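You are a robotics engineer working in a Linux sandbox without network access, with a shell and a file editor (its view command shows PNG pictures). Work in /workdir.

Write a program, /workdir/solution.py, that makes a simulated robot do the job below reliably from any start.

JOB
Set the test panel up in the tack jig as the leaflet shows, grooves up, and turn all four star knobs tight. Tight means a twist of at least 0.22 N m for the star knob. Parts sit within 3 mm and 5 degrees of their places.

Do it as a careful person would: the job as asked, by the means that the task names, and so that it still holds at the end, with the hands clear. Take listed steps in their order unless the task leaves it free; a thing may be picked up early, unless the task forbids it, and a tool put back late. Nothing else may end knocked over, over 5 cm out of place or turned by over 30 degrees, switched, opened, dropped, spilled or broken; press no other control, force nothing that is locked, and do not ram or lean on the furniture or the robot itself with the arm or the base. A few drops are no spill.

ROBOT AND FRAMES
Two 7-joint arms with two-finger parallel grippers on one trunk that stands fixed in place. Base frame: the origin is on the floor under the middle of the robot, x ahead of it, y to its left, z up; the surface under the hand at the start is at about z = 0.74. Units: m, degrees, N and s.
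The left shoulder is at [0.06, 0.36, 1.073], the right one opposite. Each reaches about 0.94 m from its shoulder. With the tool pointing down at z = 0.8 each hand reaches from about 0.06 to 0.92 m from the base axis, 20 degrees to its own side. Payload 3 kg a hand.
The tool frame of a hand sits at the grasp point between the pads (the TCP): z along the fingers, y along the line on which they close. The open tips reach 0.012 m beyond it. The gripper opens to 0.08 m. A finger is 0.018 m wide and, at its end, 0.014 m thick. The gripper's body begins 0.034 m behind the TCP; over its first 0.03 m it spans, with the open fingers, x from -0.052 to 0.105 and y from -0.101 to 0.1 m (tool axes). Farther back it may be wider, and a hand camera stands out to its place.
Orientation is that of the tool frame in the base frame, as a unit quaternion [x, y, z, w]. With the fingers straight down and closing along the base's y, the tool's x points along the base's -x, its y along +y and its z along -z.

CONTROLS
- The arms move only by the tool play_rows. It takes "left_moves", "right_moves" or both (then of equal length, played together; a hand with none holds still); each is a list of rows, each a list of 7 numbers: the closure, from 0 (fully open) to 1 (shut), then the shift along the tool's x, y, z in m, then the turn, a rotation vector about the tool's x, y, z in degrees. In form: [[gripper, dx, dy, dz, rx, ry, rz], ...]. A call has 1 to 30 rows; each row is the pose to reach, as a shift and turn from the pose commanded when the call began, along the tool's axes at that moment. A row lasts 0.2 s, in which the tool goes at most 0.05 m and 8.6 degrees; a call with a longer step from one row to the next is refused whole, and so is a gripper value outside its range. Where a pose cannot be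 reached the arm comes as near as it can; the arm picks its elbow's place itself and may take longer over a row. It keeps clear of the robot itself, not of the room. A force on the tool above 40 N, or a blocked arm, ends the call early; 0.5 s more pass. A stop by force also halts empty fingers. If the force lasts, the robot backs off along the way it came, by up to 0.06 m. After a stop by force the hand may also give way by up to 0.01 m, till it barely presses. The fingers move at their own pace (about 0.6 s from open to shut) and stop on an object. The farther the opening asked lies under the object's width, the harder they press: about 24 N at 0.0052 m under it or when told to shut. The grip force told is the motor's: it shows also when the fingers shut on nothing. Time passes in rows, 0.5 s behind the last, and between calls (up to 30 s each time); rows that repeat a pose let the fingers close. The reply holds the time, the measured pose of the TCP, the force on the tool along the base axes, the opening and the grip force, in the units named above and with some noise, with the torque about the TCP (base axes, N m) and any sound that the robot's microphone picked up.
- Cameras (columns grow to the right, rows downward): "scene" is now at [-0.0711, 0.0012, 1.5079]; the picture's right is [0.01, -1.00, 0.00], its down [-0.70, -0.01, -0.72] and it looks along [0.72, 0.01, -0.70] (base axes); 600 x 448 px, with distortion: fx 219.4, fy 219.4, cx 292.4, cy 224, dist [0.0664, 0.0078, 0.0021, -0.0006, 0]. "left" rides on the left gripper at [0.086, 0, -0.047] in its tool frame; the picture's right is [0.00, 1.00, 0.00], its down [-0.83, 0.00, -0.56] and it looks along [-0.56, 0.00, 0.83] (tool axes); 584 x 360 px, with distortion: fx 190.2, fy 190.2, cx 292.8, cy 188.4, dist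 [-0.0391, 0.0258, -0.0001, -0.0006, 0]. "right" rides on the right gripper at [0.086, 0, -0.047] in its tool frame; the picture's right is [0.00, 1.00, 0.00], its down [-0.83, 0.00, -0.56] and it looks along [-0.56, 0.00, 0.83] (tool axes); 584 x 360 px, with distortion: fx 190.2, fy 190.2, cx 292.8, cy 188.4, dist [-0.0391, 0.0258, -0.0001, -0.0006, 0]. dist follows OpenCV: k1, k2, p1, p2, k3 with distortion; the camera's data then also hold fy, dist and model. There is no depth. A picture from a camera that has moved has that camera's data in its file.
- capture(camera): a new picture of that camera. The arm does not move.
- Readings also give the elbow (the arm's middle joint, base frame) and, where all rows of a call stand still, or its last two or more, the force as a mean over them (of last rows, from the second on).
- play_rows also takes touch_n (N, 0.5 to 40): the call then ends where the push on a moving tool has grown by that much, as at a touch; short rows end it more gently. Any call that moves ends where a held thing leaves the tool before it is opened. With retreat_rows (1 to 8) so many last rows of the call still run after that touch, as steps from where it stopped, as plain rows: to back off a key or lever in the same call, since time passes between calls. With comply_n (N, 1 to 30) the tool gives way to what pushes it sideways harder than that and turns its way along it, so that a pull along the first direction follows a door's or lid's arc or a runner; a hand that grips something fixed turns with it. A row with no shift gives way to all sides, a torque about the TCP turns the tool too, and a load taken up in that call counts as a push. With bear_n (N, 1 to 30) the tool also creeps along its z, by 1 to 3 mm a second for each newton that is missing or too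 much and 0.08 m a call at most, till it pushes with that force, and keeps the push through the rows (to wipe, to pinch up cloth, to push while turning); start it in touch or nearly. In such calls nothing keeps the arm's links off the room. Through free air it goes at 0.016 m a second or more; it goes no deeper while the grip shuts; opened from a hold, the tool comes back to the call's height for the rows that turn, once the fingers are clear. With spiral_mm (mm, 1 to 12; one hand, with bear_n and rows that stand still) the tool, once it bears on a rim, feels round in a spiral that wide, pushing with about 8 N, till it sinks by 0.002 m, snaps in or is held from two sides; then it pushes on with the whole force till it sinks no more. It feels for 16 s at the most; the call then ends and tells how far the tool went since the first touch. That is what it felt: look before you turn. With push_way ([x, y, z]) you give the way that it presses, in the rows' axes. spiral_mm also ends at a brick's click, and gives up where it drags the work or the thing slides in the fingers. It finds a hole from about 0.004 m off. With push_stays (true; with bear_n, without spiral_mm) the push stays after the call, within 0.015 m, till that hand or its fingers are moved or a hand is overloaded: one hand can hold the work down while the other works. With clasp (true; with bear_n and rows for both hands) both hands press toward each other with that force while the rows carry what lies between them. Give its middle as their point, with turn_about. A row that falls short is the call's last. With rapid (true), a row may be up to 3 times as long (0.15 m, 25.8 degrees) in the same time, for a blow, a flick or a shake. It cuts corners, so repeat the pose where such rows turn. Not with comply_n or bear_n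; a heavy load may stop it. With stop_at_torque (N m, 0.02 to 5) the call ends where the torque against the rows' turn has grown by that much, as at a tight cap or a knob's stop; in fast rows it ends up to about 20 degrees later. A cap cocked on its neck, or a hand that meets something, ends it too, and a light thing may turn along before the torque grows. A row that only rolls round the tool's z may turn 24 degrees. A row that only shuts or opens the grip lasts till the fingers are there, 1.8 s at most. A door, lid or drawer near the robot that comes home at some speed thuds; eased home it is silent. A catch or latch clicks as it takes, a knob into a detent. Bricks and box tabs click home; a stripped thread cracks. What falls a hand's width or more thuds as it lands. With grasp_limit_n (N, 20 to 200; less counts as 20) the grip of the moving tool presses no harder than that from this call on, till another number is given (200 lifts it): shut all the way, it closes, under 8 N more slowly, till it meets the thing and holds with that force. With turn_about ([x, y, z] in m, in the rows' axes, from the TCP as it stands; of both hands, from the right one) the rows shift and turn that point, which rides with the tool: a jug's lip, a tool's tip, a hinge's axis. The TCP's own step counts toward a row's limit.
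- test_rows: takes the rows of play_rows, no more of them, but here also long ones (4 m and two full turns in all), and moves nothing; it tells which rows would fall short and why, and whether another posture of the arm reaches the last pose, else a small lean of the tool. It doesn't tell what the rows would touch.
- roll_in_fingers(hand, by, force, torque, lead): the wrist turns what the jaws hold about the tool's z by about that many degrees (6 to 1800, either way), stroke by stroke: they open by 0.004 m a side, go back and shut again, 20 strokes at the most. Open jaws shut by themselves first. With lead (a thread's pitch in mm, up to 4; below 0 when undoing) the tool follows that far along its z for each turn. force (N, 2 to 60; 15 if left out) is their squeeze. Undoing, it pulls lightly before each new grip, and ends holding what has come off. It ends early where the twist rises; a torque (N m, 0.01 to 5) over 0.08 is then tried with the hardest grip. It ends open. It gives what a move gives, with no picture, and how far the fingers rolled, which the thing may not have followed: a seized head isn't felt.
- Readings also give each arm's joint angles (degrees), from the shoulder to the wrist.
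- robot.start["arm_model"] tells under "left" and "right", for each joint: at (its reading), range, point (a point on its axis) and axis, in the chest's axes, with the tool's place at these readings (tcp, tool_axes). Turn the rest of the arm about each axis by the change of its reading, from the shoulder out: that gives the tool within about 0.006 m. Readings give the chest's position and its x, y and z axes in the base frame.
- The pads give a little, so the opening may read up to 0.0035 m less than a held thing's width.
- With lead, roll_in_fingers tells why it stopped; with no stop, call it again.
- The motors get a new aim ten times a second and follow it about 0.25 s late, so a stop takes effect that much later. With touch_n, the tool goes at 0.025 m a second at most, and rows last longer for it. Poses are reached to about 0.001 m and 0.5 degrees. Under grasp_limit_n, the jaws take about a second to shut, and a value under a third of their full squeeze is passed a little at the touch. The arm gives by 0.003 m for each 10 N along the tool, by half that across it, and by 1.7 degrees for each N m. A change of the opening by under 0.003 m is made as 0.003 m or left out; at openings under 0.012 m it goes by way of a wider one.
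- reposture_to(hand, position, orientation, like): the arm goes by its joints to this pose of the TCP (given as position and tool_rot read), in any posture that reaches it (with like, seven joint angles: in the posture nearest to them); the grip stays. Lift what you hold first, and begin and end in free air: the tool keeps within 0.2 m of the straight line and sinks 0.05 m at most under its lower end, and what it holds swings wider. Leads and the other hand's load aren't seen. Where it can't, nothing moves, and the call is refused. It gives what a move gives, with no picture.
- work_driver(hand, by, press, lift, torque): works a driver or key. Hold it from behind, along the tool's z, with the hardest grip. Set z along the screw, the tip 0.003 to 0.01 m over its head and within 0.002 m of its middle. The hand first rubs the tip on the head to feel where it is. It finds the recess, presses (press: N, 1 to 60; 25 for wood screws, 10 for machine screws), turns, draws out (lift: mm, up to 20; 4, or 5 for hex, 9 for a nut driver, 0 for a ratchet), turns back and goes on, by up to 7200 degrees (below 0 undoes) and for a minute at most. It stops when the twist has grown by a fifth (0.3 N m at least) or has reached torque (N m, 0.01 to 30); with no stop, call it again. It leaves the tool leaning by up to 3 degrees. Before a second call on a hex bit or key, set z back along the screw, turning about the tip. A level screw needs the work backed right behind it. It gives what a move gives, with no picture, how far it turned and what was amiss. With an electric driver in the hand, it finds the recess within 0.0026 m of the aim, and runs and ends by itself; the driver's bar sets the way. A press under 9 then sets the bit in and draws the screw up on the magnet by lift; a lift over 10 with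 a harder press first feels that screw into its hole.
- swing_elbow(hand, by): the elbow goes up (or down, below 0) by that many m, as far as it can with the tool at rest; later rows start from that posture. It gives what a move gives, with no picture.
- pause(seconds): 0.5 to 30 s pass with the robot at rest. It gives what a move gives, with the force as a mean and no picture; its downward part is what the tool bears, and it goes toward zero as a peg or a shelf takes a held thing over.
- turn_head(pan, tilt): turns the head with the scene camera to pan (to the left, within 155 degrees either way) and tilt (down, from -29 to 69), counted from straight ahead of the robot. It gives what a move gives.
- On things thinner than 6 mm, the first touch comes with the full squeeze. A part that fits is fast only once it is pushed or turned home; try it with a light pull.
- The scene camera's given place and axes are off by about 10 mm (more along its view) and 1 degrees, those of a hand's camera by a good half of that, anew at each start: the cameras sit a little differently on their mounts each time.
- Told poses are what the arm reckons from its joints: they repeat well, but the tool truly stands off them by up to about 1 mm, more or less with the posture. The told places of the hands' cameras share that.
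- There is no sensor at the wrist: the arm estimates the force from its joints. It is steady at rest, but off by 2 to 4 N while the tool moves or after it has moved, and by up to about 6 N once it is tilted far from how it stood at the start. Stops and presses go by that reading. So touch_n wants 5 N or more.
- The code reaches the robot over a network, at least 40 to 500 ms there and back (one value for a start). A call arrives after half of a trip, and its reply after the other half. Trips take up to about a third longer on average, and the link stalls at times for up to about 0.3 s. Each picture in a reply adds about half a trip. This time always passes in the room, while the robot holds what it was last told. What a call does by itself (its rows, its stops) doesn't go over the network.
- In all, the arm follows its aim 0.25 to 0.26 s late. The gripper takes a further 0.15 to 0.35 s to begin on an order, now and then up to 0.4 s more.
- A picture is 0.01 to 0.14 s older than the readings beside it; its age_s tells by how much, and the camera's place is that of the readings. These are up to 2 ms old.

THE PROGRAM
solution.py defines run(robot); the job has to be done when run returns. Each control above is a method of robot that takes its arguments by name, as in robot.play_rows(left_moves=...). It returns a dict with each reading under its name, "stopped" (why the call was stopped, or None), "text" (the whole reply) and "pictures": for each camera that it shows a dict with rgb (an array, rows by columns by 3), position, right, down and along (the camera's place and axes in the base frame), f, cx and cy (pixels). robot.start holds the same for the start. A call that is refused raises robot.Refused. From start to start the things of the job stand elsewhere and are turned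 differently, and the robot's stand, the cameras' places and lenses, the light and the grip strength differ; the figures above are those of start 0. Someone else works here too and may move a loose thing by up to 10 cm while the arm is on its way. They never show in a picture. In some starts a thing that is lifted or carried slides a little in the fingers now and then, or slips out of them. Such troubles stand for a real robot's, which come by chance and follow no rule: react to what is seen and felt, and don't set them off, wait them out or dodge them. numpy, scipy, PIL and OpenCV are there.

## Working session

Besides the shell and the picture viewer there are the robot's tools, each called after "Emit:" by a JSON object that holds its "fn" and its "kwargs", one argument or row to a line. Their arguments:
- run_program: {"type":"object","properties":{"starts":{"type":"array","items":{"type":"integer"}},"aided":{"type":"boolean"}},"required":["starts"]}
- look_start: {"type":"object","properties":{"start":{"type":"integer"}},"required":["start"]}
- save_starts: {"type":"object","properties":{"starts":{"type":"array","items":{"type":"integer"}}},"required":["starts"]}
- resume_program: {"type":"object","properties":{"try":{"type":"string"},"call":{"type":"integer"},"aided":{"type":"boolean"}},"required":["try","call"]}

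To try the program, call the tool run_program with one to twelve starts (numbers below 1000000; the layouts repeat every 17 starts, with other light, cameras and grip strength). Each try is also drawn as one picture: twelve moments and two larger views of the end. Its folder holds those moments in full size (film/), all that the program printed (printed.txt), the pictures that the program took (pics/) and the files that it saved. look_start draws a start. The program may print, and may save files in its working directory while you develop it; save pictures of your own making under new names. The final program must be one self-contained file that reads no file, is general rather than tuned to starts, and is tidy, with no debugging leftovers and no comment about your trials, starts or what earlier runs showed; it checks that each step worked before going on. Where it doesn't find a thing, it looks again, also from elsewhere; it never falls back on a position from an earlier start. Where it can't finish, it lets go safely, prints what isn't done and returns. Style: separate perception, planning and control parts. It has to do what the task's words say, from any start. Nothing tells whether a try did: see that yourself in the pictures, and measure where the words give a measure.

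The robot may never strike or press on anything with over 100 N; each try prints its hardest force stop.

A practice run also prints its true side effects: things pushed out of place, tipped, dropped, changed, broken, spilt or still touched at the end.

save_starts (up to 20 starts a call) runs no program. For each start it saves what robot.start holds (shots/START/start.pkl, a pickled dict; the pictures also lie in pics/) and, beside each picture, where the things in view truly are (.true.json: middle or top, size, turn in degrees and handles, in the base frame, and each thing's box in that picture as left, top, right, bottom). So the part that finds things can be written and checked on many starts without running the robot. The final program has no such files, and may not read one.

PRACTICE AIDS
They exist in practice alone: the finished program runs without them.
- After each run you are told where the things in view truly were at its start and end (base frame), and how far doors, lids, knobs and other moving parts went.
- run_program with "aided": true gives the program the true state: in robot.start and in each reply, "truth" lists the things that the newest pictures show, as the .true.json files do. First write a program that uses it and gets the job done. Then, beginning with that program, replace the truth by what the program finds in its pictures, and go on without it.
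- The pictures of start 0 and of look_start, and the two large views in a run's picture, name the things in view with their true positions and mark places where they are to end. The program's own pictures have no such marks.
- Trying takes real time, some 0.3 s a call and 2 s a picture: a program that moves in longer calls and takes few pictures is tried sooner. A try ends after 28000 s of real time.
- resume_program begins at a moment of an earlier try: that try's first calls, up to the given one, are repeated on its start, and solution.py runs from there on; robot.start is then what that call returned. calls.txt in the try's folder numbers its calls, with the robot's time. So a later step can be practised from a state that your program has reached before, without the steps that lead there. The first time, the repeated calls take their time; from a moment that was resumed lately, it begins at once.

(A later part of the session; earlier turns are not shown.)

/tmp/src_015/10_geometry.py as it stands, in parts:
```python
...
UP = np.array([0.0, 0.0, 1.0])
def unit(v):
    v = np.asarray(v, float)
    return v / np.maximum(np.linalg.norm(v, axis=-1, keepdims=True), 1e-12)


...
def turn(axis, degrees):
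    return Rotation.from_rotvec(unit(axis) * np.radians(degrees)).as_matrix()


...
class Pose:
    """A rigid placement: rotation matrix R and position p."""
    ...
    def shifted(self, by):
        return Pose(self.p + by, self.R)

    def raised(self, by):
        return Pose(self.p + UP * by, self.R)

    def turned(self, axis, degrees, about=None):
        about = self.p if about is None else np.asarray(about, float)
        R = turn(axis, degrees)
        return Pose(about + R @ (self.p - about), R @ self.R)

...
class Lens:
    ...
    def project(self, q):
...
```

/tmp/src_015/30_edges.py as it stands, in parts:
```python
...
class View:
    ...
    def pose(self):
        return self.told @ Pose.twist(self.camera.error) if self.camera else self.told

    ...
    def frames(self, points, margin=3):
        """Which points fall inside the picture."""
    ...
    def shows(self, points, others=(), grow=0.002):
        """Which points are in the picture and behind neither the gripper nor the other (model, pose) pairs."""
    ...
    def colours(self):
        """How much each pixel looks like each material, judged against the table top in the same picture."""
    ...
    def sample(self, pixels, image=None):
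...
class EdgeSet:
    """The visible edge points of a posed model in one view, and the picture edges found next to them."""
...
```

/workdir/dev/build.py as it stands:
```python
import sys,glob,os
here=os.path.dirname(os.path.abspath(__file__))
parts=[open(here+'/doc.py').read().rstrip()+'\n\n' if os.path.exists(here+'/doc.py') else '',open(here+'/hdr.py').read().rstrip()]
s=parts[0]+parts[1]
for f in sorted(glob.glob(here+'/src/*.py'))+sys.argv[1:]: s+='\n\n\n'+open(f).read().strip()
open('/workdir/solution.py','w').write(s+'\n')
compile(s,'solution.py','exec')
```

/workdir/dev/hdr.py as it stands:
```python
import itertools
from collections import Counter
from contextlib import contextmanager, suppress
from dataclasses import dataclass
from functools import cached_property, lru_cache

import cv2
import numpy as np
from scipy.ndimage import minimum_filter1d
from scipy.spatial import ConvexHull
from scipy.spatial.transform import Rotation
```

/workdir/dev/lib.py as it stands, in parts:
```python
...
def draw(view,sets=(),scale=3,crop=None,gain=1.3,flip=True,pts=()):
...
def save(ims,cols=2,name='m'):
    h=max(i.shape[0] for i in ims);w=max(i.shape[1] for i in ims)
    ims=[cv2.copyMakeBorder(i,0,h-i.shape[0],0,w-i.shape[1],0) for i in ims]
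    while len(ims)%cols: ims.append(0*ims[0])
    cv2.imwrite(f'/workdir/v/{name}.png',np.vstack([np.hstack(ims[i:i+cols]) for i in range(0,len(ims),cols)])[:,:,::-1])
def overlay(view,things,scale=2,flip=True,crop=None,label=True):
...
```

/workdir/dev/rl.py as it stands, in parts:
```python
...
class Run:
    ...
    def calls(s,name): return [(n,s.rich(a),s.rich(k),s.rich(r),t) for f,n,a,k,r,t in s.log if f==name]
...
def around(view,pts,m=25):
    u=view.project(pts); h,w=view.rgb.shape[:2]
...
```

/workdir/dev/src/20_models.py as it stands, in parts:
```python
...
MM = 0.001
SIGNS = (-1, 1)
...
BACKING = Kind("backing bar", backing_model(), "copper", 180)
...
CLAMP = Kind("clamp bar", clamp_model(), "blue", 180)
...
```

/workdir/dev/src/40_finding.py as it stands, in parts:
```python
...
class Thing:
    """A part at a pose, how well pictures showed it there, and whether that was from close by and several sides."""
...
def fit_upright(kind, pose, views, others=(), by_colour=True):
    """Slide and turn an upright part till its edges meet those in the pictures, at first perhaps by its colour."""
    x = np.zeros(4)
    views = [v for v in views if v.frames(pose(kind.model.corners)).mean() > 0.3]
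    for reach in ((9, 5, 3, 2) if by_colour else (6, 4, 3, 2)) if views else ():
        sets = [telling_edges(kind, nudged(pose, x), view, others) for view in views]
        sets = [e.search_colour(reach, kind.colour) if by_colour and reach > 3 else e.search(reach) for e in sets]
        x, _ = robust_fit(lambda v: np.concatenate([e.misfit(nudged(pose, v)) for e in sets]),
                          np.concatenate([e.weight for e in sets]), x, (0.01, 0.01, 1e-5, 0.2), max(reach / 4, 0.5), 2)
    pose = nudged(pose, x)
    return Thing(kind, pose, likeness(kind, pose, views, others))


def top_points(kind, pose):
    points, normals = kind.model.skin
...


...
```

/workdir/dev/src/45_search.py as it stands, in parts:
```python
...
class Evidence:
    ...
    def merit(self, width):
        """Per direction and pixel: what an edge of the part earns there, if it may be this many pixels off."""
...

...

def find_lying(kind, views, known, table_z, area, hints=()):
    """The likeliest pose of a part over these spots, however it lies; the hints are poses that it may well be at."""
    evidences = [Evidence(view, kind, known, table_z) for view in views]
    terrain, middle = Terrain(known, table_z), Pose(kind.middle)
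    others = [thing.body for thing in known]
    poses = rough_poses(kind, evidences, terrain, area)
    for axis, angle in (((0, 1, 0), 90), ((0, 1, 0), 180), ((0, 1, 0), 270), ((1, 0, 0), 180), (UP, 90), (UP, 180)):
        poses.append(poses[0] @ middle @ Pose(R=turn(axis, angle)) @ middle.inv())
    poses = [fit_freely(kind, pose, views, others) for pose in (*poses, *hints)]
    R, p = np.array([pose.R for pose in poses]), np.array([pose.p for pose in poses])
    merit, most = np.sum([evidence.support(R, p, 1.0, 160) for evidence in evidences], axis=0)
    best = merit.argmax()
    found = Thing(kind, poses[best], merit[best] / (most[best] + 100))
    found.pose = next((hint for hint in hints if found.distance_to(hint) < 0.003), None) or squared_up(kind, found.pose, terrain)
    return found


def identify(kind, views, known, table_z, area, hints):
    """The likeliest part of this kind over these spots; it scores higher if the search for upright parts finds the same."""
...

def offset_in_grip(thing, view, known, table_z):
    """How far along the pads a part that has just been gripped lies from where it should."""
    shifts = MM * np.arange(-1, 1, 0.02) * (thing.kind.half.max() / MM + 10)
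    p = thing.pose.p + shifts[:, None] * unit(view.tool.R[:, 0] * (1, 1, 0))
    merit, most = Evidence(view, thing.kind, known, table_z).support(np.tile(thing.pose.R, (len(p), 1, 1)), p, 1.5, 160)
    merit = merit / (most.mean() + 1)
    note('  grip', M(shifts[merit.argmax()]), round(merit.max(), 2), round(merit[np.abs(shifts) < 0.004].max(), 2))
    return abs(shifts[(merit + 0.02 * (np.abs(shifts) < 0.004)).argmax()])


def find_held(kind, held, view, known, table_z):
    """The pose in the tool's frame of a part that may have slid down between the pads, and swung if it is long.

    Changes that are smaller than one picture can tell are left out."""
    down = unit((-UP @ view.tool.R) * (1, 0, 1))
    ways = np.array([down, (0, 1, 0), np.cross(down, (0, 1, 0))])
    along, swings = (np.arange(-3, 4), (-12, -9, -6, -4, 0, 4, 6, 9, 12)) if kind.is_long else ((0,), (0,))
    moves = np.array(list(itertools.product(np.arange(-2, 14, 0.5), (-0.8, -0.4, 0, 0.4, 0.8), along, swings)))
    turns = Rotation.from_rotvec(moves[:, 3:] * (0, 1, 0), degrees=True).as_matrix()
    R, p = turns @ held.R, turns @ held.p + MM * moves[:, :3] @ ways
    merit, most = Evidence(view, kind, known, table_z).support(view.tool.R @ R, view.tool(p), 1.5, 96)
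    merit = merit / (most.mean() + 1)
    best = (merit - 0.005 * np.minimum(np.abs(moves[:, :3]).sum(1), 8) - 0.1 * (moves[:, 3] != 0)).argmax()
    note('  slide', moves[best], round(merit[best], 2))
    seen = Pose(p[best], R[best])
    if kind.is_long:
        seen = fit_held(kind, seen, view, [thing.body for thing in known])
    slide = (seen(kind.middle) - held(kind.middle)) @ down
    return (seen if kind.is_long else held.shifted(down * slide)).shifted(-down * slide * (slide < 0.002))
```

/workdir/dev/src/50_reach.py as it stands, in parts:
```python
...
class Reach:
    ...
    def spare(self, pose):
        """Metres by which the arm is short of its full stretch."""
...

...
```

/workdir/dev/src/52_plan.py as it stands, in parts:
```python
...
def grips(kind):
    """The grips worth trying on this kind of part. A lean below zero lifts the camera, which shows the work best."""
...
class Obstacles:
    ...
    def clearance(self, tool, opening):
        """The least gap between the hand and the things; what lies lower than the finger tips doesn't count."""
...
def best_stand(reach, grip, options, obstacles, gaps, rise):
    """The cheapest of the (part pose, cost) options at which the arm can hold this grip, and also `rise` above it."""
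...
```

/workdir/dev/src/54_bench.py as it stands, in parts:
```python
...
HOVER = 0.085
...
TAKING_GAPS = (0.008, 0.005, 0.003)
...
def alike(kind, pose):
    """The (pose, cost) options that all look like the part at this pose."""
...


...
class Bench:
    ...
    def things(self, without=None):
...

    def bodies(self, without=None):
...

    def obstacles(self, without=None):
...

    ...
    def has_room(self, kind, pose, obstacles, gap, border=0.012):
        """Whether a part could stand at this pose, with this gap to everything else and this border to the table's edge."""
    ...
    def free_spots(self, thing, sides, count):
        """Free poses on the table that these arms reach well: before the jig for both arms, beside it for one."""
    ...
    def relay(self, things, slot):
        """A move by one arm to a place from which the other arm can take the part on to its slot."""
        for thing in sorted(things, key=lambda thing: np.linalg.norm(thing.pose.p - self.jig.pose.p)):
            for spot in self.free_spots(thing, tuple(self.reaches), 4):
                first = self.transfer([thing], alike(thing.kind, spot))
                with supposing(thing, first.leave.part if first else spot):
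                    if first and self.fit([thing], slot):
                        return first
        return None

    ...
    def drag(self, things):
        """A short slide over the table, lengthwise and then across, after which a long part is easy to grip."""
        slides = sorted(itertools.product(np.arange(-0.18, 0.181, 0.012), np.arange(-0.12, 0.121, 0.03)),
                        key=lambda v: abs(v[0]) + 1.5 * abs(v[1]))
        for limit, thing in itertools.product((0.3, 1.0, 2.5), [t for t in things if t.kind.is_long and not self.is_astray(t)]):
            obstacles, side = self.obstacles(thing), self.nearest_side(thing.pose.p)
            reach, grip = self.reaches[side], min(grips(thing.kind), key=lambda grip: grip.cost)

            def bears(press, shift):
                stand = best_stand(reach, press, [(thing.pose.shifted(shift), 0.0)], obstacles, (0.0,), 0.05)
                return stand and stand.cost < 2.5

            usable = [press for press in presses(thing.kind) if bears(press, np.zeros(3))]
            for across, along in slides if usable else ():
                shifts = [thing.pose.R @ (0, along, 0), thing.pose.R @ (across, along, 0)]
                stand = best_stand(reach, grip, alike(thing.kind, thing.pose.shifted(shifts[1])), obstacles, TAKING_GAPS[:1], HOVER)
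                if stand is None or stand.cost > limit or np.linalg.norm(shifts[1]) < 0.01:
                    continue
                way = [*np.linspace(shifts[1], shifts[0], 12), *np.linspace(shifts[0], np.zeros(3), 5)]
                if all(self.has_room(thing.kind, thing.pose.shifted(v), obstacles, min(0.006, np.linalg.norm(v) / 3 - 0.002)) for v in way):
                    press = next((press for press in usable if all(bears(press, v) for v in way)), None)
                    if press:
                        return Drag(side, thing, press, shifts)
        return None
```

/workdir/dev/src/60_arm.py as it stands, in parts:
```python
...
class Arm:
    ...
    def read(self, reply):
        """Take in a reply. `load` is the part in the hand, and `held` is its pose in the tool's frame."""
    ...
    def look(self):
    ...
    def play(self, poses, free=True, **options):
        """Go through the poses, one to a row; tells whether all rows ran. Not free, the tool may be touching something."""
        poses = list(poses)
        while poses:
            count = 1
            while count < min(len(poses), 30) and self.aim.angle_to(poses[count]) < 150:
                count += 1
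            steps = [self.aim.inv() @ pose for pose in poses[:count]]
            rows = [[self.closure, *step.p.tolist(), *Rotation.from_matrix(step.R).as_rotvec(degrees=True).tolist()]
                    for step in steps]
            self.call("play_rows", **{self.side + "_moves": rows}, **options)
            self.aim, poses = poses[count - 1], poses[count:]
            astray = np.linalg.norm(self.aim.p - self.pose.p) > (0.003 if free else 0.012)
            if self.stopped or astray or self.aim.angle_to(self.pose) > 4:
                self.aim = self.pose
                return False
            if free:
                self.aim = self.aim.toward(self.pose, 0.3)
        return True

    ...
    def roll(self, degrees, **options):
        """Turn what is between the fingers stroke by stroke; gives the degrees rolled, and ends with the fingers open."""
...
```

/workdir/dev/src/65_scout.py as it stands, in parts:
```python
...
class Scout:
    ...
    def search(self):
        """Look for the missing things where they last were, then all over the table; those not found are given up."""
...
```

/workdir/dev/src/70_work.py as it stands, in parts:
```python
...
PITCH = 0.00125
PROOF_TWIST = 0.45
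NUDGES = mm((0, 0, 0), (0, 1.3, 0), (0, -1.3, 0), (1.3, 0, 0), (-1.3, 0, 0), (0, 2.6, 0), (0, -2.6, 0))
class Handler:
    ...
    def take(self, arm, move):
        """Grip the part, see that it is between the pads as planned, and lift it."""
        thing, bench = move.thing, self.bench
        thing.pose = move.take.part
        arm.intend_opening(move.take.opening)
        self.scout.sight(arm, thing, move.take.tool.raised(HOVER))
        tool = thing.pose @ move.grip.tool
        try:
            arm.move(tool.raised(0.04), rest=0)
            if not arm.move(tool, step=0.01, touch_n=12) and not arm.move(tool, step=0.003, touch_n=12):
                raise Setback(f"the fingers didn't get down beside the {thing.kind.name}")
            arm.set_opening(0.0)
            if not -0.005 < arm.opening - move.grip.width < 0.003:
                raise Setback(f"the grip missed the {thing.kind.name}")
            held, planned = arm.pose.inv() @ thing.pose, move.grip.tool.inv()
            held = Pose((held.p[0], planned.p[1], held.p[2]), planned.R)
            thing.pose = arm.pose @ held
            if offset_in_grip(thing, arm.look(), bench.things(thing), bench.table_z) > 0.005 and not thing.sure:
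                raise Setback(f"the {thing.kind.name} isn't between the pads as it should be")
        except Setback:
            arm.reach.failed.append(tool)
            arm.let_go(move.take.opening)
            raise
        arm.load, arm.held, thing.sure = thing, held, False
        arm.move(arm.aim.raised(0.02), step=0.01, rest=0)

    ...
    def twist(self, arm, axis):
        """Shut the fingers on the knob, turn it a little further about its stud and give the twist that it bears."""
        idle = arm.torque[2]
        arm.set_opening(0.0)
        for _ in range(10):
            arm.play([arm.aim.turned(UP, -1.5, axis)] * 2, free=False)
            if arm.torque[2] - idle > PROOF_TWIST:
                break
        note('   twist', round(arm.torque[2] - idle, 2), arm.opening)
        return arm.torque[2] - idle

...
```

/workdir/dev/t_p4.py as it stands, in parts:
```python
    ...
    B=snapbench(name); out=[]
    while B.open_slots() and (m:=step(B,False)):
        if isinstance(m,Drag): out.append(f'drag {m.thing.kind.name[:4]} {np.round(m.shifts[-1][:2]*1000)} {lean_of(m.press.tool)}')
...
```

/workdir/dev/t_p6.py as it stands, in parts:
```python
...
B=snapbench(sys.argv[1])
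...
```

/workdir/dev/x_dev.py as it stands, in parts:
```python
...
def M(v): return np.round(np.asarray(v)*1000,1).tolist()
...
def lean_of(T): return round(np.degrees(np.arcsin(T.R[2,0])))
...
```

```bash
cd /workdir/dev; cat >> t_p6.py <<'EOF'
print('take')
spot=spots[0]
for thing in [t for t in B.loose if t.kind is CLAMP]:
  for P in (spot,thing.pose):
    print('at',M(P.p))
    for g in grips(CLAMP):
        if abs(g.tool.p[1])<0.008:
          for side,reach in B.reaches.items():
            for part,c in alike(CLAMP,P):
                t=part@g.tool
                if reach.spare(t)>0 and abs(lean_of(g.tool))>9: print(side,lean_of(g.tool),round(reach.spare(t)*1e3,1),round(reach.spare(t.raised(HOVER))*1e3,1),round(reach.roll(t)),round(B.obstacles(thing).clearance(t,0.038)*1e3,1),end=' | ')
    print()
EOF
timeout 200 python -u t_p6.py 016_start21 | tail -9
```

```text
take
at [585.4, 50.7, 740.3]
left -18 151.1 160.3 133 -6.5 | left -18 210.4 225.2 -79 -6.5 | right -18 161.1 175.1 -70 -6.5 | right -18 88.2 96.2 -221 -6.5 | left -10 167.8 177.5 128 -6.5 | left -10 201.0 213.9 -70 -6.5 | right -10 148.8 160.8 -61 -6.5 | right -10 107.9 116.4 135 -6.5 | left 10 201.0 213.9 110 -6.5 | left 10 167.8 177.5 -52 -6.5 | right 10 107.9 116.4 -45 -6.5 | right 10 148.8 160.8 119 -6.5 | left 16 208.3 222.6 103 -6.5 | left 16 155.4 164.7 -48 -6.5 | right 16 93.3 101.3 -42 -6.5 | right 16 158.3 171.8 112 -6.5 | left 22 214.2 230.0 96 -6.5 | left 22 142.1 151.3 -45 -6.5 | right 22 77.9 85.8 -39 -6.5 | right 22 166.3 181.5 105 -6.5 | left 28 218.6 236.1 88 -7.3 | left 28 128.2 137.7 -42 -7.3 | right 28 61.9 70.1 -37 -7.3 | right 28 172.7 189.7 97 -7.3 | left 34 221.5 240.8 80 -12.6 | left 34 113.7 123.8 -40 -12.6 | right 34 45.7 54.4 -36 -12.6 | right 34 177.5 196.3 88 -12.6 | 
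at [884.0, -275.3, 740.3]

at [585.4, 50.7, 740.3]
left -18 151.1 160.3 133 -6.5 | left -18 210.4 225.2 -79 -6.5 | right -18 161.1 175.1 -70 -6.5 | right -18 88.2 96.2 -221 -6.5 | left -10 167.8 177.5 128 -6.5 | left -10 201.0 213.9 -70 -6.5 | right -10 148.8 160.8 -61 -6.5 | right -10 107.9 116.4 135 -6.5 | left 10 201.0 213.9 110 -6.5 | left 10 167.8 177.5 -52 -6.5 | right 10 107.9 116.4 -45 -6.5 | right 10 148.8 160.8 119 -6.5 | left 16 208.3 222.6 103 -6.5 | left 16 155.4 164.7 -48 -6.5 | right 16 93.3 101.3 -42 -6.5 | right 16 158.3 171.8 112 -6.5 | left 22 214.2 230.0 96 -6.5 | left 22 142.1 151.3 -45 -6.5 | right 22 77.9 85.8 -39 -6.5 | right 22 166.3 181.5 105 -6.5 | left 28 218.6 236.1 88 -7.3 | left 28 128.2 137.7 -42 -7.3 | right 28 61.9 70.1 -37 -7.3 | right 28 172.7 189.7 97 -7.3 | left 34 221.5 240.8 80 -12.6 | left 34 113.7 123.8 -40 -12.6 | right 34 45.7 54.4 -36 -12.6 | right 34 177.5 196.3 88 -12.6 | 
at [833.2, -274.0, 740.3]
right -18 20.0 29.3 -103 5.8 | right -18 13.8 22.6 108 5.8 | right -10 21.2 29.9 -96 5.8 | right -10 17.7 26.2 102 5.8 | right 10 17.7 26.2 -78 5.8 | right 10 21.2 29.9 84 5.8 | right 16 14.9 23.6 -73 5.8 | right 16 20.5 29.5 78 5.8 | right 22 11.2 20.4 -68 5.6 | right 22 18.8 28.5 73 5.8 | right 28 6.8 16.6 -64 5.6 | right 28 16.3 26.7 69 5.7 | right 34 1.6 12.3 -61 5.6 | right 34 13.0 24.4 65 5.3 | 
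```

```bash
cd /workdir/dev; cat > t_g1.py <<'EOF'
from rl import *
import sys
def bare(thing,view,others):
    tops=top_points(thing.kind,thing.pose)
    tops=tops[view.shows(tops,[thing.body,*others])]
    if len(tops)<6: return -1
    along=tops@view.tool.R[:,0]
    table=view.sample(view.project(tops),view.colours['table'])
    return max(table[s*along>(s*along).max()-0.006].mean() for s in SIGNS)
rows={}
for name in ['017_start17','017_start18','017_start19','016_start20','016_start21','016_start22','016_start23','016_start24','016_start25','016_start26']:
    r=Run(name)
    for n,a,k,res,t in r.calls('offset_in_grip'):
        thing,view,known,z=a; others=[o.body for o in known]
        if not thing.is_upright: continue
        way=unit(view.tool.R[:,0]*(1,1,0))
        v=[bare(Thing(thing.kind,thing.pose.shifted(way*d*MM)),view,others) for d in (0,-6,6,-12,12,-25,25,-50,50)]
        rows.setdefault(thing.kind.name,[]).append(v)
        if v[0]>0.3: print(name,n,thing.kind.name,np.round(v,2))
for k,v in rows.items():
    v=np.array(v); print(k,len(v),'true max',v[:,0].max().round(2),'median',np.median(v,0).round(2),'min',v.min(0).round(2))
EOF
timeout 500 python t_g1.py
```

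```text
017_start18 41 backing bar [1. 1. 1. 1. 1. 1. 1. 0. 1.]
backing bar 8 true max 1.0 median [0.   0.   0.56 0.   1.   0.   1.   0.   1.  ] min [0.  0.  0.5 0.  1.  0.  1.  0.  1. ]
run-off tab 13 true max 0.0 median [0.   0.67 0.01 0.85 0.16 0.85 0.65 0.25 1.  ] min [ 0.    0.    0.    0.    0.03  0.    0.38 -1.    0.91]
middle plank 3 true max 0.0 median [0.   0.   0.53 0.   1.   0.   1.   0.   1.  ] min [0.   0.   0.5  0.   0.99 0.   0.97 0.   1.  ]
sill plank 6 true max 0.0 median [0.   0.   0.67 0.   1.   0.   0.91 0.   0.89] min [0.   0.   0.67 0.   0.89 0.   0.26 0.   0.14]
stop pin 9 true max 0.17 median [0.   0.54 0.14 0.5  0.56 0.88 0.68 0.   0.77] min [ 0.    0.    0.05  0.12  0.16  0.    0.   -1.    0.25]
clamp bar 5 true max 0.0 median [0. 0. 0. 0. 0. 0. 0. 0. 0.] min [0. 0. 0. 0. 0. 0. 0. 0. 0.]
star knob 4 true max 0.17 median [0.   0.54 0.   0.54 0.   0.5  0.47 0.85 1.  ] min [0. 0. 0. 0. 0. 0. 0. 0. 1.]
```

```bash
cd /workdir/dev; cat > t_g1.py <<'EOF'
from rl import *
import sys
def end_edges(model, *_): return (model.upper[:,2]>0.6)&(np.abs(model.tangents[:,1])<0.9)
def endw(thing,view,others):
    e=EdgeSet(view,thing.kind.model,thing.pose,others,end_edges)
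    if len(e.index)<4: return -1
    e.search(7)
    return e.weight.mean()
ims=[]
for name in ['017_start17','017_start18','017_start19']:
    r=Run(name)
    for n,a,k,res,t in r.calls('offset_in_grip'):
        thing,view,known,z=a; others=[o.body for o in known]
        if not thing.is_upright or not thing.kind.is_long: continue
        way=unit(view.tool.R[:,0]*(1,1,0))
        v=[endw(Thing(thing.kind,thing.pose.shifted(way*d*MM)),view,others) for d in (0,-12,12,-25,25,-50,50)]
        print(name,n,thing.kind.name,np.round(v,2))
        if name[-1]=='9': ims.append(overlay(view,[thing],1,label=False))
save(ims,3)
EOF
timeout 500 python t_g1.py
```

```text
017_start17 41 backing bar [0.76 0.   0.   0.   0.   0.   0.  ]
017_start17 63 backing bar [0.7  0.02 0.   0.   0.   0.   0.  ]
017_start17 187 middle plank [ 1.    0.01  0.    0.03 -1.    0.04  0.17]
017_start17 202 sill plank [0.98 0.01 0.   0.01 0.   0.04 0.  ]
017_start17 227 sill plank [1.   0.04 0.   0.06 0.07 0.03 0.01]
017_start17 245 sill plank [1.   0.04 0.17 0.07 0.23 0.03 0.01]
017_start17 329 clamp bar [ 1.    0.18  0.    0.   -1.    0.    0.  ]
017_start17 343 clamp bar [ 1.    0.17  0.    0.   -1.    0.   -1.  ]
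017_start18 41 backing bar [0.   0.   0.   0.   0.   0.42 0.  ]
017_start18 108 backing bar [0.92 0.   0.   0.   0.   0.   0.  ]
017_start18 130 backing bar [0.83 0.   0.   0.   0.   0.   0.  ]
017_start18 208 middle plank [ 0.94  0.04  0.    0.03 -1.    0.02  0.12]
017_start18 224 sill plank [0.96 0.   0.   0.01 0.   0.01 0.  ]
017_start19 41 backing bar [0.83 0.   0.   0.   0.   0.   0.  ]
017_start19 58 backing bar [0.83 0.   0.   0.   0.   0.   0.  ]
017_start19 75 backing bar [0.71 0.01 0.   0.02 0.   0.   0.  ]
017_start19 155 middle plank [ 0.98  0.08  0.    0.09 -1.    0.05  0.1 ]
017_start19 169 sill plank [0.96 0.22 0.   0.05 0.   0.05 0.  ]
017_start19 193 sill plank [0.96 0.01 0.   0.   0.81 0.09 0.92]
017_start19 292 clamp bar [ 1.  0. -1.  0. -1.  0.  0.]
017_start19 306 clamp bar [ 1.    0.24  0.6   0.   -1.    0.   -1.  ]
017_start19 332 clamp bar [ 1.    0.18 -1.    0.   -1.    0.    0.  ]
```

View /workdir/v/m.png

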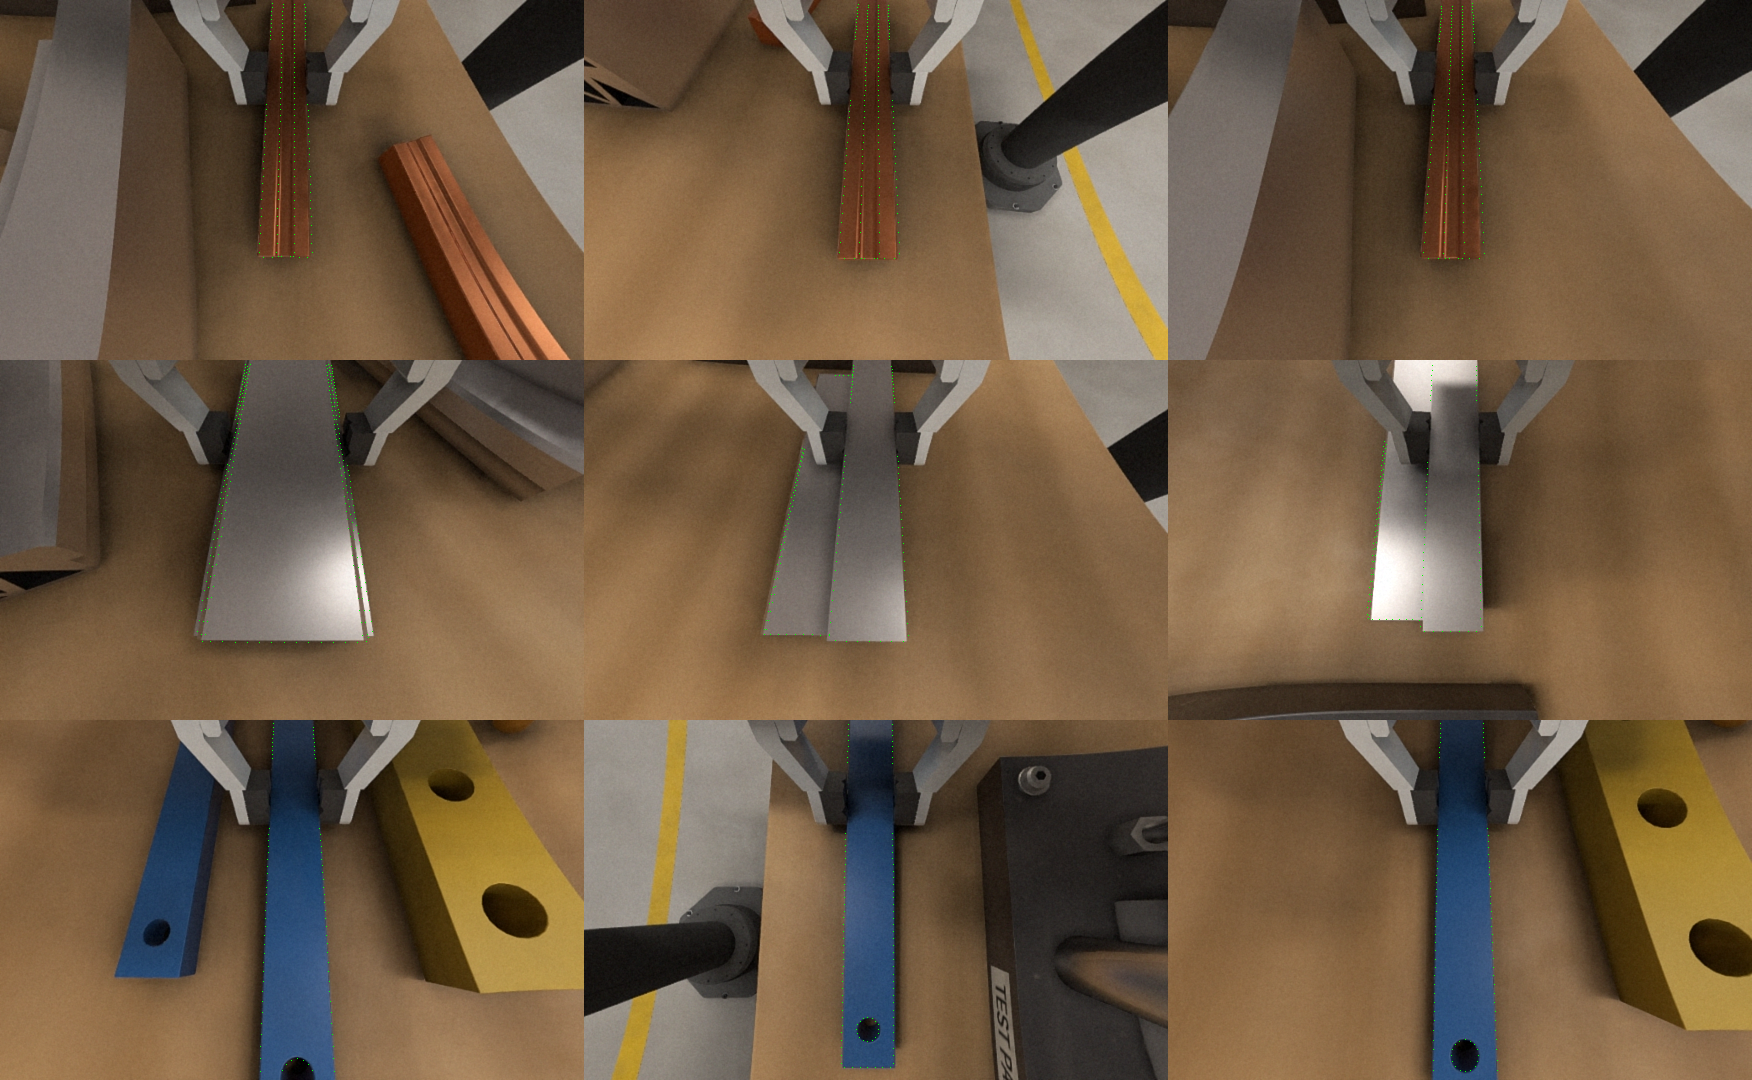

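```bash
cd /workdir/dev; cat > t_g2.py <<'EOF'
from rl import *
import sys
def lines(pose,roll,views,others):
    P=pose@Pose(BACKING.middle)@Pose(R=turn((0,1,0),roll))
    half=0.0075 if roll%180==0 else 0.009
    grid=np.stack(np.meshgrid(np.arange(-0.005,0.0051,0.0005),np.arange(-0.065,0.066,0.005),[half]),-1)[:,:,0]
    pts=P(grid); out=[]
    for v in views:
        ok=v.shows(pts.reshape(-1,3),others).reshape(pts.shape[:2]).all(1)&((unit(v.pose.p-pts[:,10])@P.R[:,2])>0.3)&(np.linalg.norm(v.pose.p-pts[:,10],axis=1)<0.25)
        if ok.sum()<6: continue
        g=np.log(v.sample(v.project(pts[ok]))[...,0]+4)
        d=np.median(g[:,4:]+g[:,:-4]-2*g[:,2:-2],axis=0)
        out.append(np.abs(d).max())
    return np.round(np.array(out,float)*100).astype(int).tolist()
if __name__=='__main__':
  ims=[]
  for d in sorted(glob.glob('/workdir/runs/01[67]_*')):
    name=os.path.basename(d); r=Run(name)
    for n,a,k,res,t in r.calls('identify'):
        if a[0] is BACKING and res.score>0.14:
            views=a[1]; others=[o.body for o in a[2]]
            print(name,n,round(res.pose.tilt),round(res.score,2),[(x['tilt']) for x in t if x['name']=='backing bar'],{roll:lines(res.pose,roll,views,others) for roll in (0,90,180,270)})
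            if res.pose.tilt>100 and len(ims)<4: ims+=[draw(v,scale=3,crop=around(v,res.pose(BACKING.model.corners),8)) for v in views]
    for n,a,k,res,t in r.calls('refit')[:2]:
        if a[0] is BACKING and res.score>0.3: print('   ',name,n,{roll:lines(res.pose,roll,a[2],a[3]) for roll in (0,90,270)})
  save(ims,2)
EOF
timeout 500 python t_g2.py
```

```text
    017_start17 37 {0: [4], 90: [], 270: []}
    017_start17 52 {0: [11], 90: [], 270: [1]}
017_start18 52 0 0.4 [0, 0] {0: [12, 2, 7, 9], 90: [1], 180: [], 270: []}
017_start18 60 180 0.48 [0, 0] {0: [], 90: [1], 180: [6, 6, 4, 12], 270: []}
017_start18 80 180 0.49 [0, 0] {0: [], 90: [2], 180: [9, 3, 5, 6], 270: []}
017_start18 101 0 0.36 [0, 0] {0: [7, 3, 5, 6], 90: [], 180: [], 270: [1]}
    017_start18 37 {0: [2], 90: [], 270: []}
    017_start18 52 {0: [4, 3, 2, 3], 90: [], 270: [2, 1]}
017_start19 52 0 0.44 [0, 0] {0: [22, 6, 9, 13], 90: [2], 180: [], 270: []}
    017_start19 37 {0: [8], 90: [], 270: []}
    017_start19 52 {0: [13, 40, 28, 25], 90: [3], 270: []}
```

View /workdir/v/m.png

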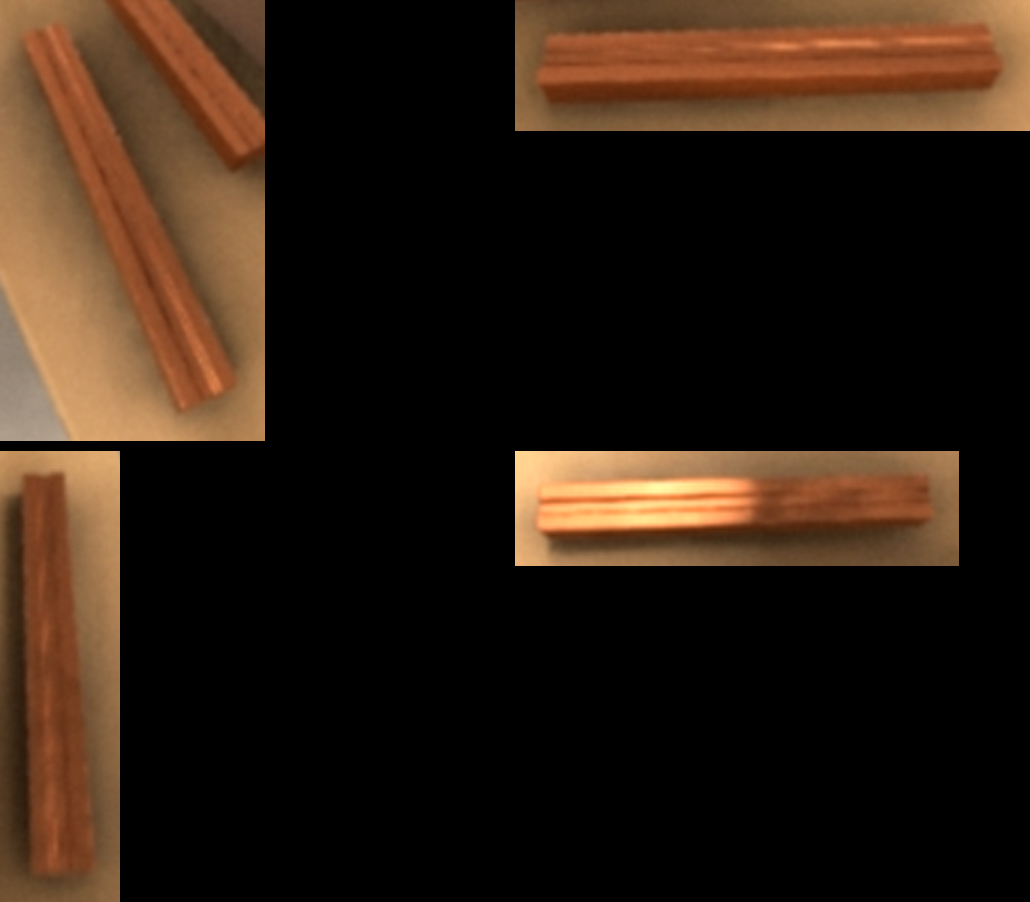

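```bash
cd /workdir/runs; grep -h "'bear_n': 18" 01[567]_*/trace.txt | sed 's/{.*}//; s/T=.*//' | head -20; grep -h "bear_n.: 1[0-9]" 015_*/trace.txt | sed 's/T=.*//' | head -5; grep -h -A1 "^\[[0-9]*\] DRAG" 017_*/notes.txt | head; grep -h "twist" 017_start19/notes.txt
```

```text
[56] t=130.6 play_rows left n=10  p=[606.9, 323.6, 767.2] F=[-0.2, 0.1, 18.0] 
[181] t=400.2 play_rows left n=17  p=[836.1, 339.0, 793.1] F=[2.4, 1.5, 18.9] 
[165] t=345.1 play_rows left n=13  p=[845.8, 327.5, 792.1] F=[12.0, 2.9, 17.7] 
[55] t=141.3 play_rows left n=10  p=[600.9, 307.5, 767.3] F=[6.7, -0.9, 16.7] 
[218] t=562.4 play_rows left n=20  p=[837.0, 301.6, 792.6] F=[7.2, -1.0, 17.4] 
[122] t=338.4 play_rows left n=10  p=[613.6, 340.5, 767.0] F=[3.2, 0.4, 18.8] 
[184] t=503.3 play_rows left n=23  p=[829.8, 306.3, 792.9] F=[7.2, 3.6, 17.7] 
[323] t=900.4 play_rows right n=15  p=[853.7, -253.1, 766.7] F=[5.5, -0.3, 16.6] 
[56] t=130.6 play_rows left n=10 {'bear_n': 18, 'push_way': [0.001997994006017982, 0.002001993994018018, 0.9999960000120002]} p=[606.9, 323.6, 767.2] F=[-0.2, 0.1, 18.0] 
[181] t=400.2 play_rows left n=17 {'bear_n': 18, 'push_way': [-0.49787019117772074, 0.0011861719949392557, 0.8672507513589471]} p=[836.1, 339.0, 793.1] F=[2.4, 1.5, 18.9] 
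[165] t=345.1 play_rows left n=13 {'bear_n': 18, 'push_way': [-0.40614322519322643, -0.002215162960554292, 0.9138067485429852]} p=[845.8, 327.5, 792.1] F=[12.0, 2.9, 17.7] 
[50] DRAG backing bar [617.6, 307.4, 738.7] [-24.0, 0.3, 0.0] lean 0 t=125
[52]  sight 0.79 [1.2, 0.6, 0.0] [0.0, 0.0, -0.0] true [-0.9, -1.0, 0.8] yaw -0.1 tilt 0
--
[213] DRAG sill plank [893.4, 319.0, 738.7] [-77.2, -10.8, 0.0] lean 24 t=546
[215]  sight 0.7 [-1.3, -0.4, 0.0] [0.0, 0.0, 0.0] true [1.0, 0.0, 1.3] yaw 0.6 tilt 0
--
[117] DRAG backing bar [633.8, 339.9, 739.3] [-24.0, 0.3, 0.0] lean 0 t=323
[119]  sight 0.71 [-0.3, 0.3, -0.0] [0.0, 0.0, 0.0] true [-0.5, -0.2, 0.2] yaw 0.7 tilt 0
--
[179] DRAG sill plank [932.6, 275.3, 740.2] [-119.9, 30.3, 0.0] lean 40 t=485
[442]    twist 0.16 0.0339
[444]   roll 400 the twist at the wrist rose to the torqu [0.0, 0.7, -1.2]
[459]    twist 0.5 0.0341
[476]    twist 0.26 0.0341
[478]   roll 395 the twist at the wrist rose to the torqu [-0.5, -0.5, -0.9]
[487]    twist 0.48 0.0339
[506]    twist 0.07 0.0339
[508]   roll 346 the twist at the wrist rose to the torqu [-1.2, 0.0, 1.3]
[517]    twist 1.11 0.0339
[535]    twist 0.0 0.0339
[539]   roll 262 the twist at the wrist rose to the torqu [0.6, -0.4, -1.3]
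[551]    twist 0.61 0.0339
[561]    twist 0.77 0.0339
[570]    twist 1.12 0.0339
```

```bash
cd /workdir/dev; python - <<'EOF'
p='src/45_search.py'; s=open(p).read()
a=s.index("def offset_in_grip"); b=s.index("def find_held")
s=s[:a]+'''def end_shows(thing, view, others):
    """Whether the edges at the end of a long part are where they should be, as far as the picture takes them in."""
    edges = EdgeSet(view, *thing.body, others, lambda model, *_: (model.upper[:, 2] > 0.6) & (np.abs(model.tangents[:, 1]) < 0.9))
    return len(edges.index) < 4 or edges.search(7).weight.mean() > 0.35


'''+s[b:]
s=s.replace('''def find_lying(''','''def groove_contrast(pose, views, others):
    """How much more than a plain face a backing bar at this pose shows lengthwise streaks where its groove would be."""
    grid = np.stack(np.meshgrid(np.arange(-5, 5.1, 0.5), np.arange(-65, 66, 5), [15]), -1)[:, :, 0]
    points, contrasts = pose(grid * MM), []
    for view in views:
        to_eye = view.pose.p - points[:, 10]
        seen = view.shows(points.reshape(-1, 3), others).reshape(grid.shape[:2]).all(1)
        seen &= (unit(to_eye) @ pose.R[:, 2] > 0.3) & (np.linalg.norm(to_eye, axis=1) < 0.25)
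        if seen.sum() > 5:
            red = np.log(view.sample(view.project(points[seen]))[..., 0] + 4)
            contrasts.append(np.abs(np.median(red[:, 4:] + red[:, :-4] - 2 * red[:, 2:-2], axis=0)).max() - 0.035)
    return max(contrasts, default=0.0)


def right_way_up(kind, pose, views, others):
    """A bar's outline is the same upside down: a clamp bar then counts as upright, and a backing bar is told by its groove."""
    both = pose, pose.turned(pose.R[:, 1], 180, pose(kind.middle))
    if kind is BACKING:
        return max(both, key=lambda pose: groove_contrast(pose, views, others) + 0.003 * pose.R[2, 2])
    return min(both, key=lambda pose: pose.tilt) if kind is CLAMP else pose


def find_lying(''')
s=s.replace("found = Thing(kind, poses[best], merit[best] / (most[best] + 100))","found = Thing(kind, right_way_up(kind, poses[best], views, others), merit[best] / (most[best] + 100))")
open(p,'w').write(s)

p='src/40_finding.py'; s=open(p).read()
s=s.replace("v.frames(pose(kind.model.corners)).mean() > 0.3","v.frames(pose(kind.model.cloud)).mean() > 0.3")
open(p,'w').write(s)

p='src/70_work.py'; s=open(p).read()
s=s.replace("if offset_in_grip(thing, arm.look(), bench.things(thing), bench.table_z) > 0.005 and not thing.sure:","if thing.kind.is_long and not thing.sure and not end_shows(thing, arm.look(), bench.bodies(thing)):")
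s=s.replace("PROOF_TWIST = 0.45","PROOF_TWIST = 0.5")
s=s.replace("""        for _ in range(10):
            arm.play([arm.aim.turned(UP, -1.5, axis)] * 2, free=False)""","""        for _ in range(16):
            arm.play([arm.aim.turned(UP, -0.8, axis)] * 2, free=False)""")
open(p,'w').write(s)

p='src/60_arm.py'; s=open(p).read()
s=s.replace("> (0.003 if free else 0.012)","> (0.005 if free and not poses else 0.012)")
open(p,'w').write(s)

p='src/54_bench.py'; s=open(p).read()
s=s.replace("for spot in self.free_spots(thing, tuple(self.reaches), 4):","for spot in self.free_spots(thing, tuple(self.reaches), 14):")
s=s.replace('''            def bears(press, shift):''','''            def is_easy(shift):
                stand = best_stand(reach, grip, alike(thing.kind, thing.pose.shifted(shift)), obstacles, TAKING_GAPS[:1], HOVER)
                return stand and stand.cost < limit

            def bears(press, shift):''')
s=s.replace('''            for across, along in slides if usable else ():
                shifts = [thing.pose.R @ (0, along, 0), thing.pose.R @ (across, along, 0)]
                stand = best_stand(reach, grip, alike(thing.kind, thing.pose.shifted(shifts[1])), obstacles, TAKING_GAPS[:1], HOVER)
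                if stand is None or stand.cost > limit or np.linalg.norm(shifts[1]) < 0.01:
                    continue
                way = [*np.linspace(shifts[1], shifts[0], 12), *np.linspace(shifts[0], np.zeros(3), 5)]
                if all(self.has_room(thing.kind, thing.pose.shifted(v), obstacles, min(0.006, np.linalg.norm(v) / 3 - 0.002)) for v in way):
''','''            for across, along in slides if usable and not is_easy(np.zeros(3)) else ():
                shifts = [thing.pose.R @ (0, along, 0), thing.pose.R @ (across, along, 0)]
                way = [*np.linspace(shifts[1], shifts[0], 12), *np.linspace(shifts[0], np.zeros(3), 5)]
                if is_easy(shifts[1]) and all(self.has_room(thing.kind, thing.pose.shifted(v), obstacles,
                                                            min(0.006, np.linalg.norm(v) / 3 - 0.002)) for v in way):
''')
open(p,'w').write(s)
EOF
sed -i "s/'offset_in_grip'/'end_shows'/" x_dev.py
sed -n '/^\[5[0-9][0-9]\]/p' /workdir/runs/017_start19/trace.txt | sed -n '8,22p' | sed 's/p=\[.*\] F=/F=/; s/j4.*stop/stop/' | cut -c1-170
sed -i 's/    while B.open_slots() and (m:=step(B,False)):/    while B.open_slots() and len(out)<12 and (m:=step(B,False)):/' t_p4.py
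timeout 550 python -u t_p4.py 016_start{21..26}
```

```text
[507] t=1887.5 play_rows right n=2 {} F=[2.7, 0.2, 0.2] T=[-0.15, 0.42, 0.13] open=0.0519 grip=0.0 stop=None []
[508] t=1931.1 roll_in_fingers right n=0 {'hand': 'right', 'by': 1080.0, 'force': 15, 'torque': 0.35, 'lead': 1.25} F=[0.2, 0.9, 1.5] T=[-0.09, 0.08, 0.01] open=0.0523 gr
[509] t=1932.6 play_rows right n=2 {} F=[0.6, 0.3, 1.3] T=[-0.04, 0.29, 0.06] open=0.0523 grip=0.2 stop=None []
[510] t=1934.0 play_rows right n=2 {} F=[0.6, 0.4, 1.1] T=[-0.04, 0.28, 0.06] open=0.0523 grip=0.0 stop=None []
[511] t=1936.3 play_rows right n=7 {} F=[0.5, 1.0, -0.9] T=[-0.17, 0.25, -0.09] open=0.0523 grip=0.0 stop=None []
[512] t=1940.4 play_rows right n=15 {} F=[0.2, 0.4, 1.6] T=[-0.11, 0.26, 0.08] open=0.0523 grip=0.0 stop=None []
[514] t=1944.3 play_rows right n=8 {'touch_n': 15} F=[-0.3, 1.9, 2.3] T=[-0.15, 0.17, -0.01] open=0.0523 grip=0.0 stop=None []
[515] t=1946.6 play_rows right n=2 {} F=[0.7, -1.7, 1.2] T=[0.19, -0.13, 0.21] open=0.0338 grip=41.1 stop=None []
[516] t=1948.0 play_rows right n=2 {} F=[0.9, -1.5, 1.2] T=[-0.35, 0.73, 0.42] open=0.0338 grip=41.3 stop=None []
[517] t=1949.4 play_rows right n=2 {} F=[0.4, -2.2, 1.9] T=[-0.36, 0.63, 1.1] open=0.0339 grip=40.9 stop=None []
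[518] t=1952.1 play_rows right n=2 {} F=[1.9, 0.8, 0.3] T=[-0.02, 0.3, 0.04] open=0.0519 grip=0.1 stop=None []
[519] t=1953.5 play_rows right n=2 {} F=[2.0, 0.8, 0.2] T=[-0.05, 0.29, 0.04] open=0.0519 grip=0.0 stop=None []
[520] t=1955.9 play_rows right n=7 {} F=[1.9, 2.0, 0.8] T=[-0.17, 0.3, -0.05] open=0.0519 grip=0.1 stop=None []
[521] t=1960.2 play_rows right n=16 {} F=[1.5, 1.0, 1.8] T=[0.12, 0.29, 0.11] open=0.0519 grip=0.0 stop=None []
[522] t=1962.2 play_rows right n=5 {} F=[0.3, 1.1, 0.7] T=[-0.08, 0.06, 0.18] open=0.0519 grip=0.0 stop=None []
016_start21 0 drag back [-24.   0.] 0; drag sill [-89.  -8.] 30; move stop; move clam; drag clam [-60.  -1.] 24
016_start22 0 drag sill [-59.  -9.] 24; move stop; move clam; drag clam [-76. -16.] 35
016_start23 0 drag back [-24.   2.] 0; drag sill [-72.  -3.] 24; move stop; move clam; drag clam [-93. -24.] 30
016_start24 0 drag sill [-110.   23.] 35; move clam; drag clam [-55. -86.] 30
016_start25 0 drag sill [-108.   30.] 35; move stop; move clam; drag clam [-95. -16.] 30
016_start26 0 drag sill [-93.  24.] 24; move stop; move clam; drag clam [-75. -78.] 40
```

```bash
cd /workdir/dev; cat > t_g3.py <<'EOF'
from rl import *
for name in ('017_start17','017_start18'):
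    r=Run(name); c=0
    for n,a,k,res,t in r.calls('identify'):
        if a[0].is_long and res.pose.tilt>100 and c<2:
            f=identify(*a); c+=1; print(name,n,a[0].name,round(res.pose.tilt),round(res.score,2),'->',round(f.pose.tilt),round(f.score,2))
    for n,a,k,res,t in r.calls('offset_in_grip')[:2]: print(end_shows(a[0],a[1],[o.body for o in a[2]]))
EOF
timeout 500 python t_g3.py; python build.py x_dev.py
```

```text
017_start17 354 clamp bar 180 0.45 -> 0 0.53
017_start17 375 clamp bar 180 0.58 -> 0 0.66
True
True
017_start18 60 backing bar 180 0.48 -> 0 0.56
017_start18 80 backing bar 180 0.49 -> 0 0.57
False
False
```

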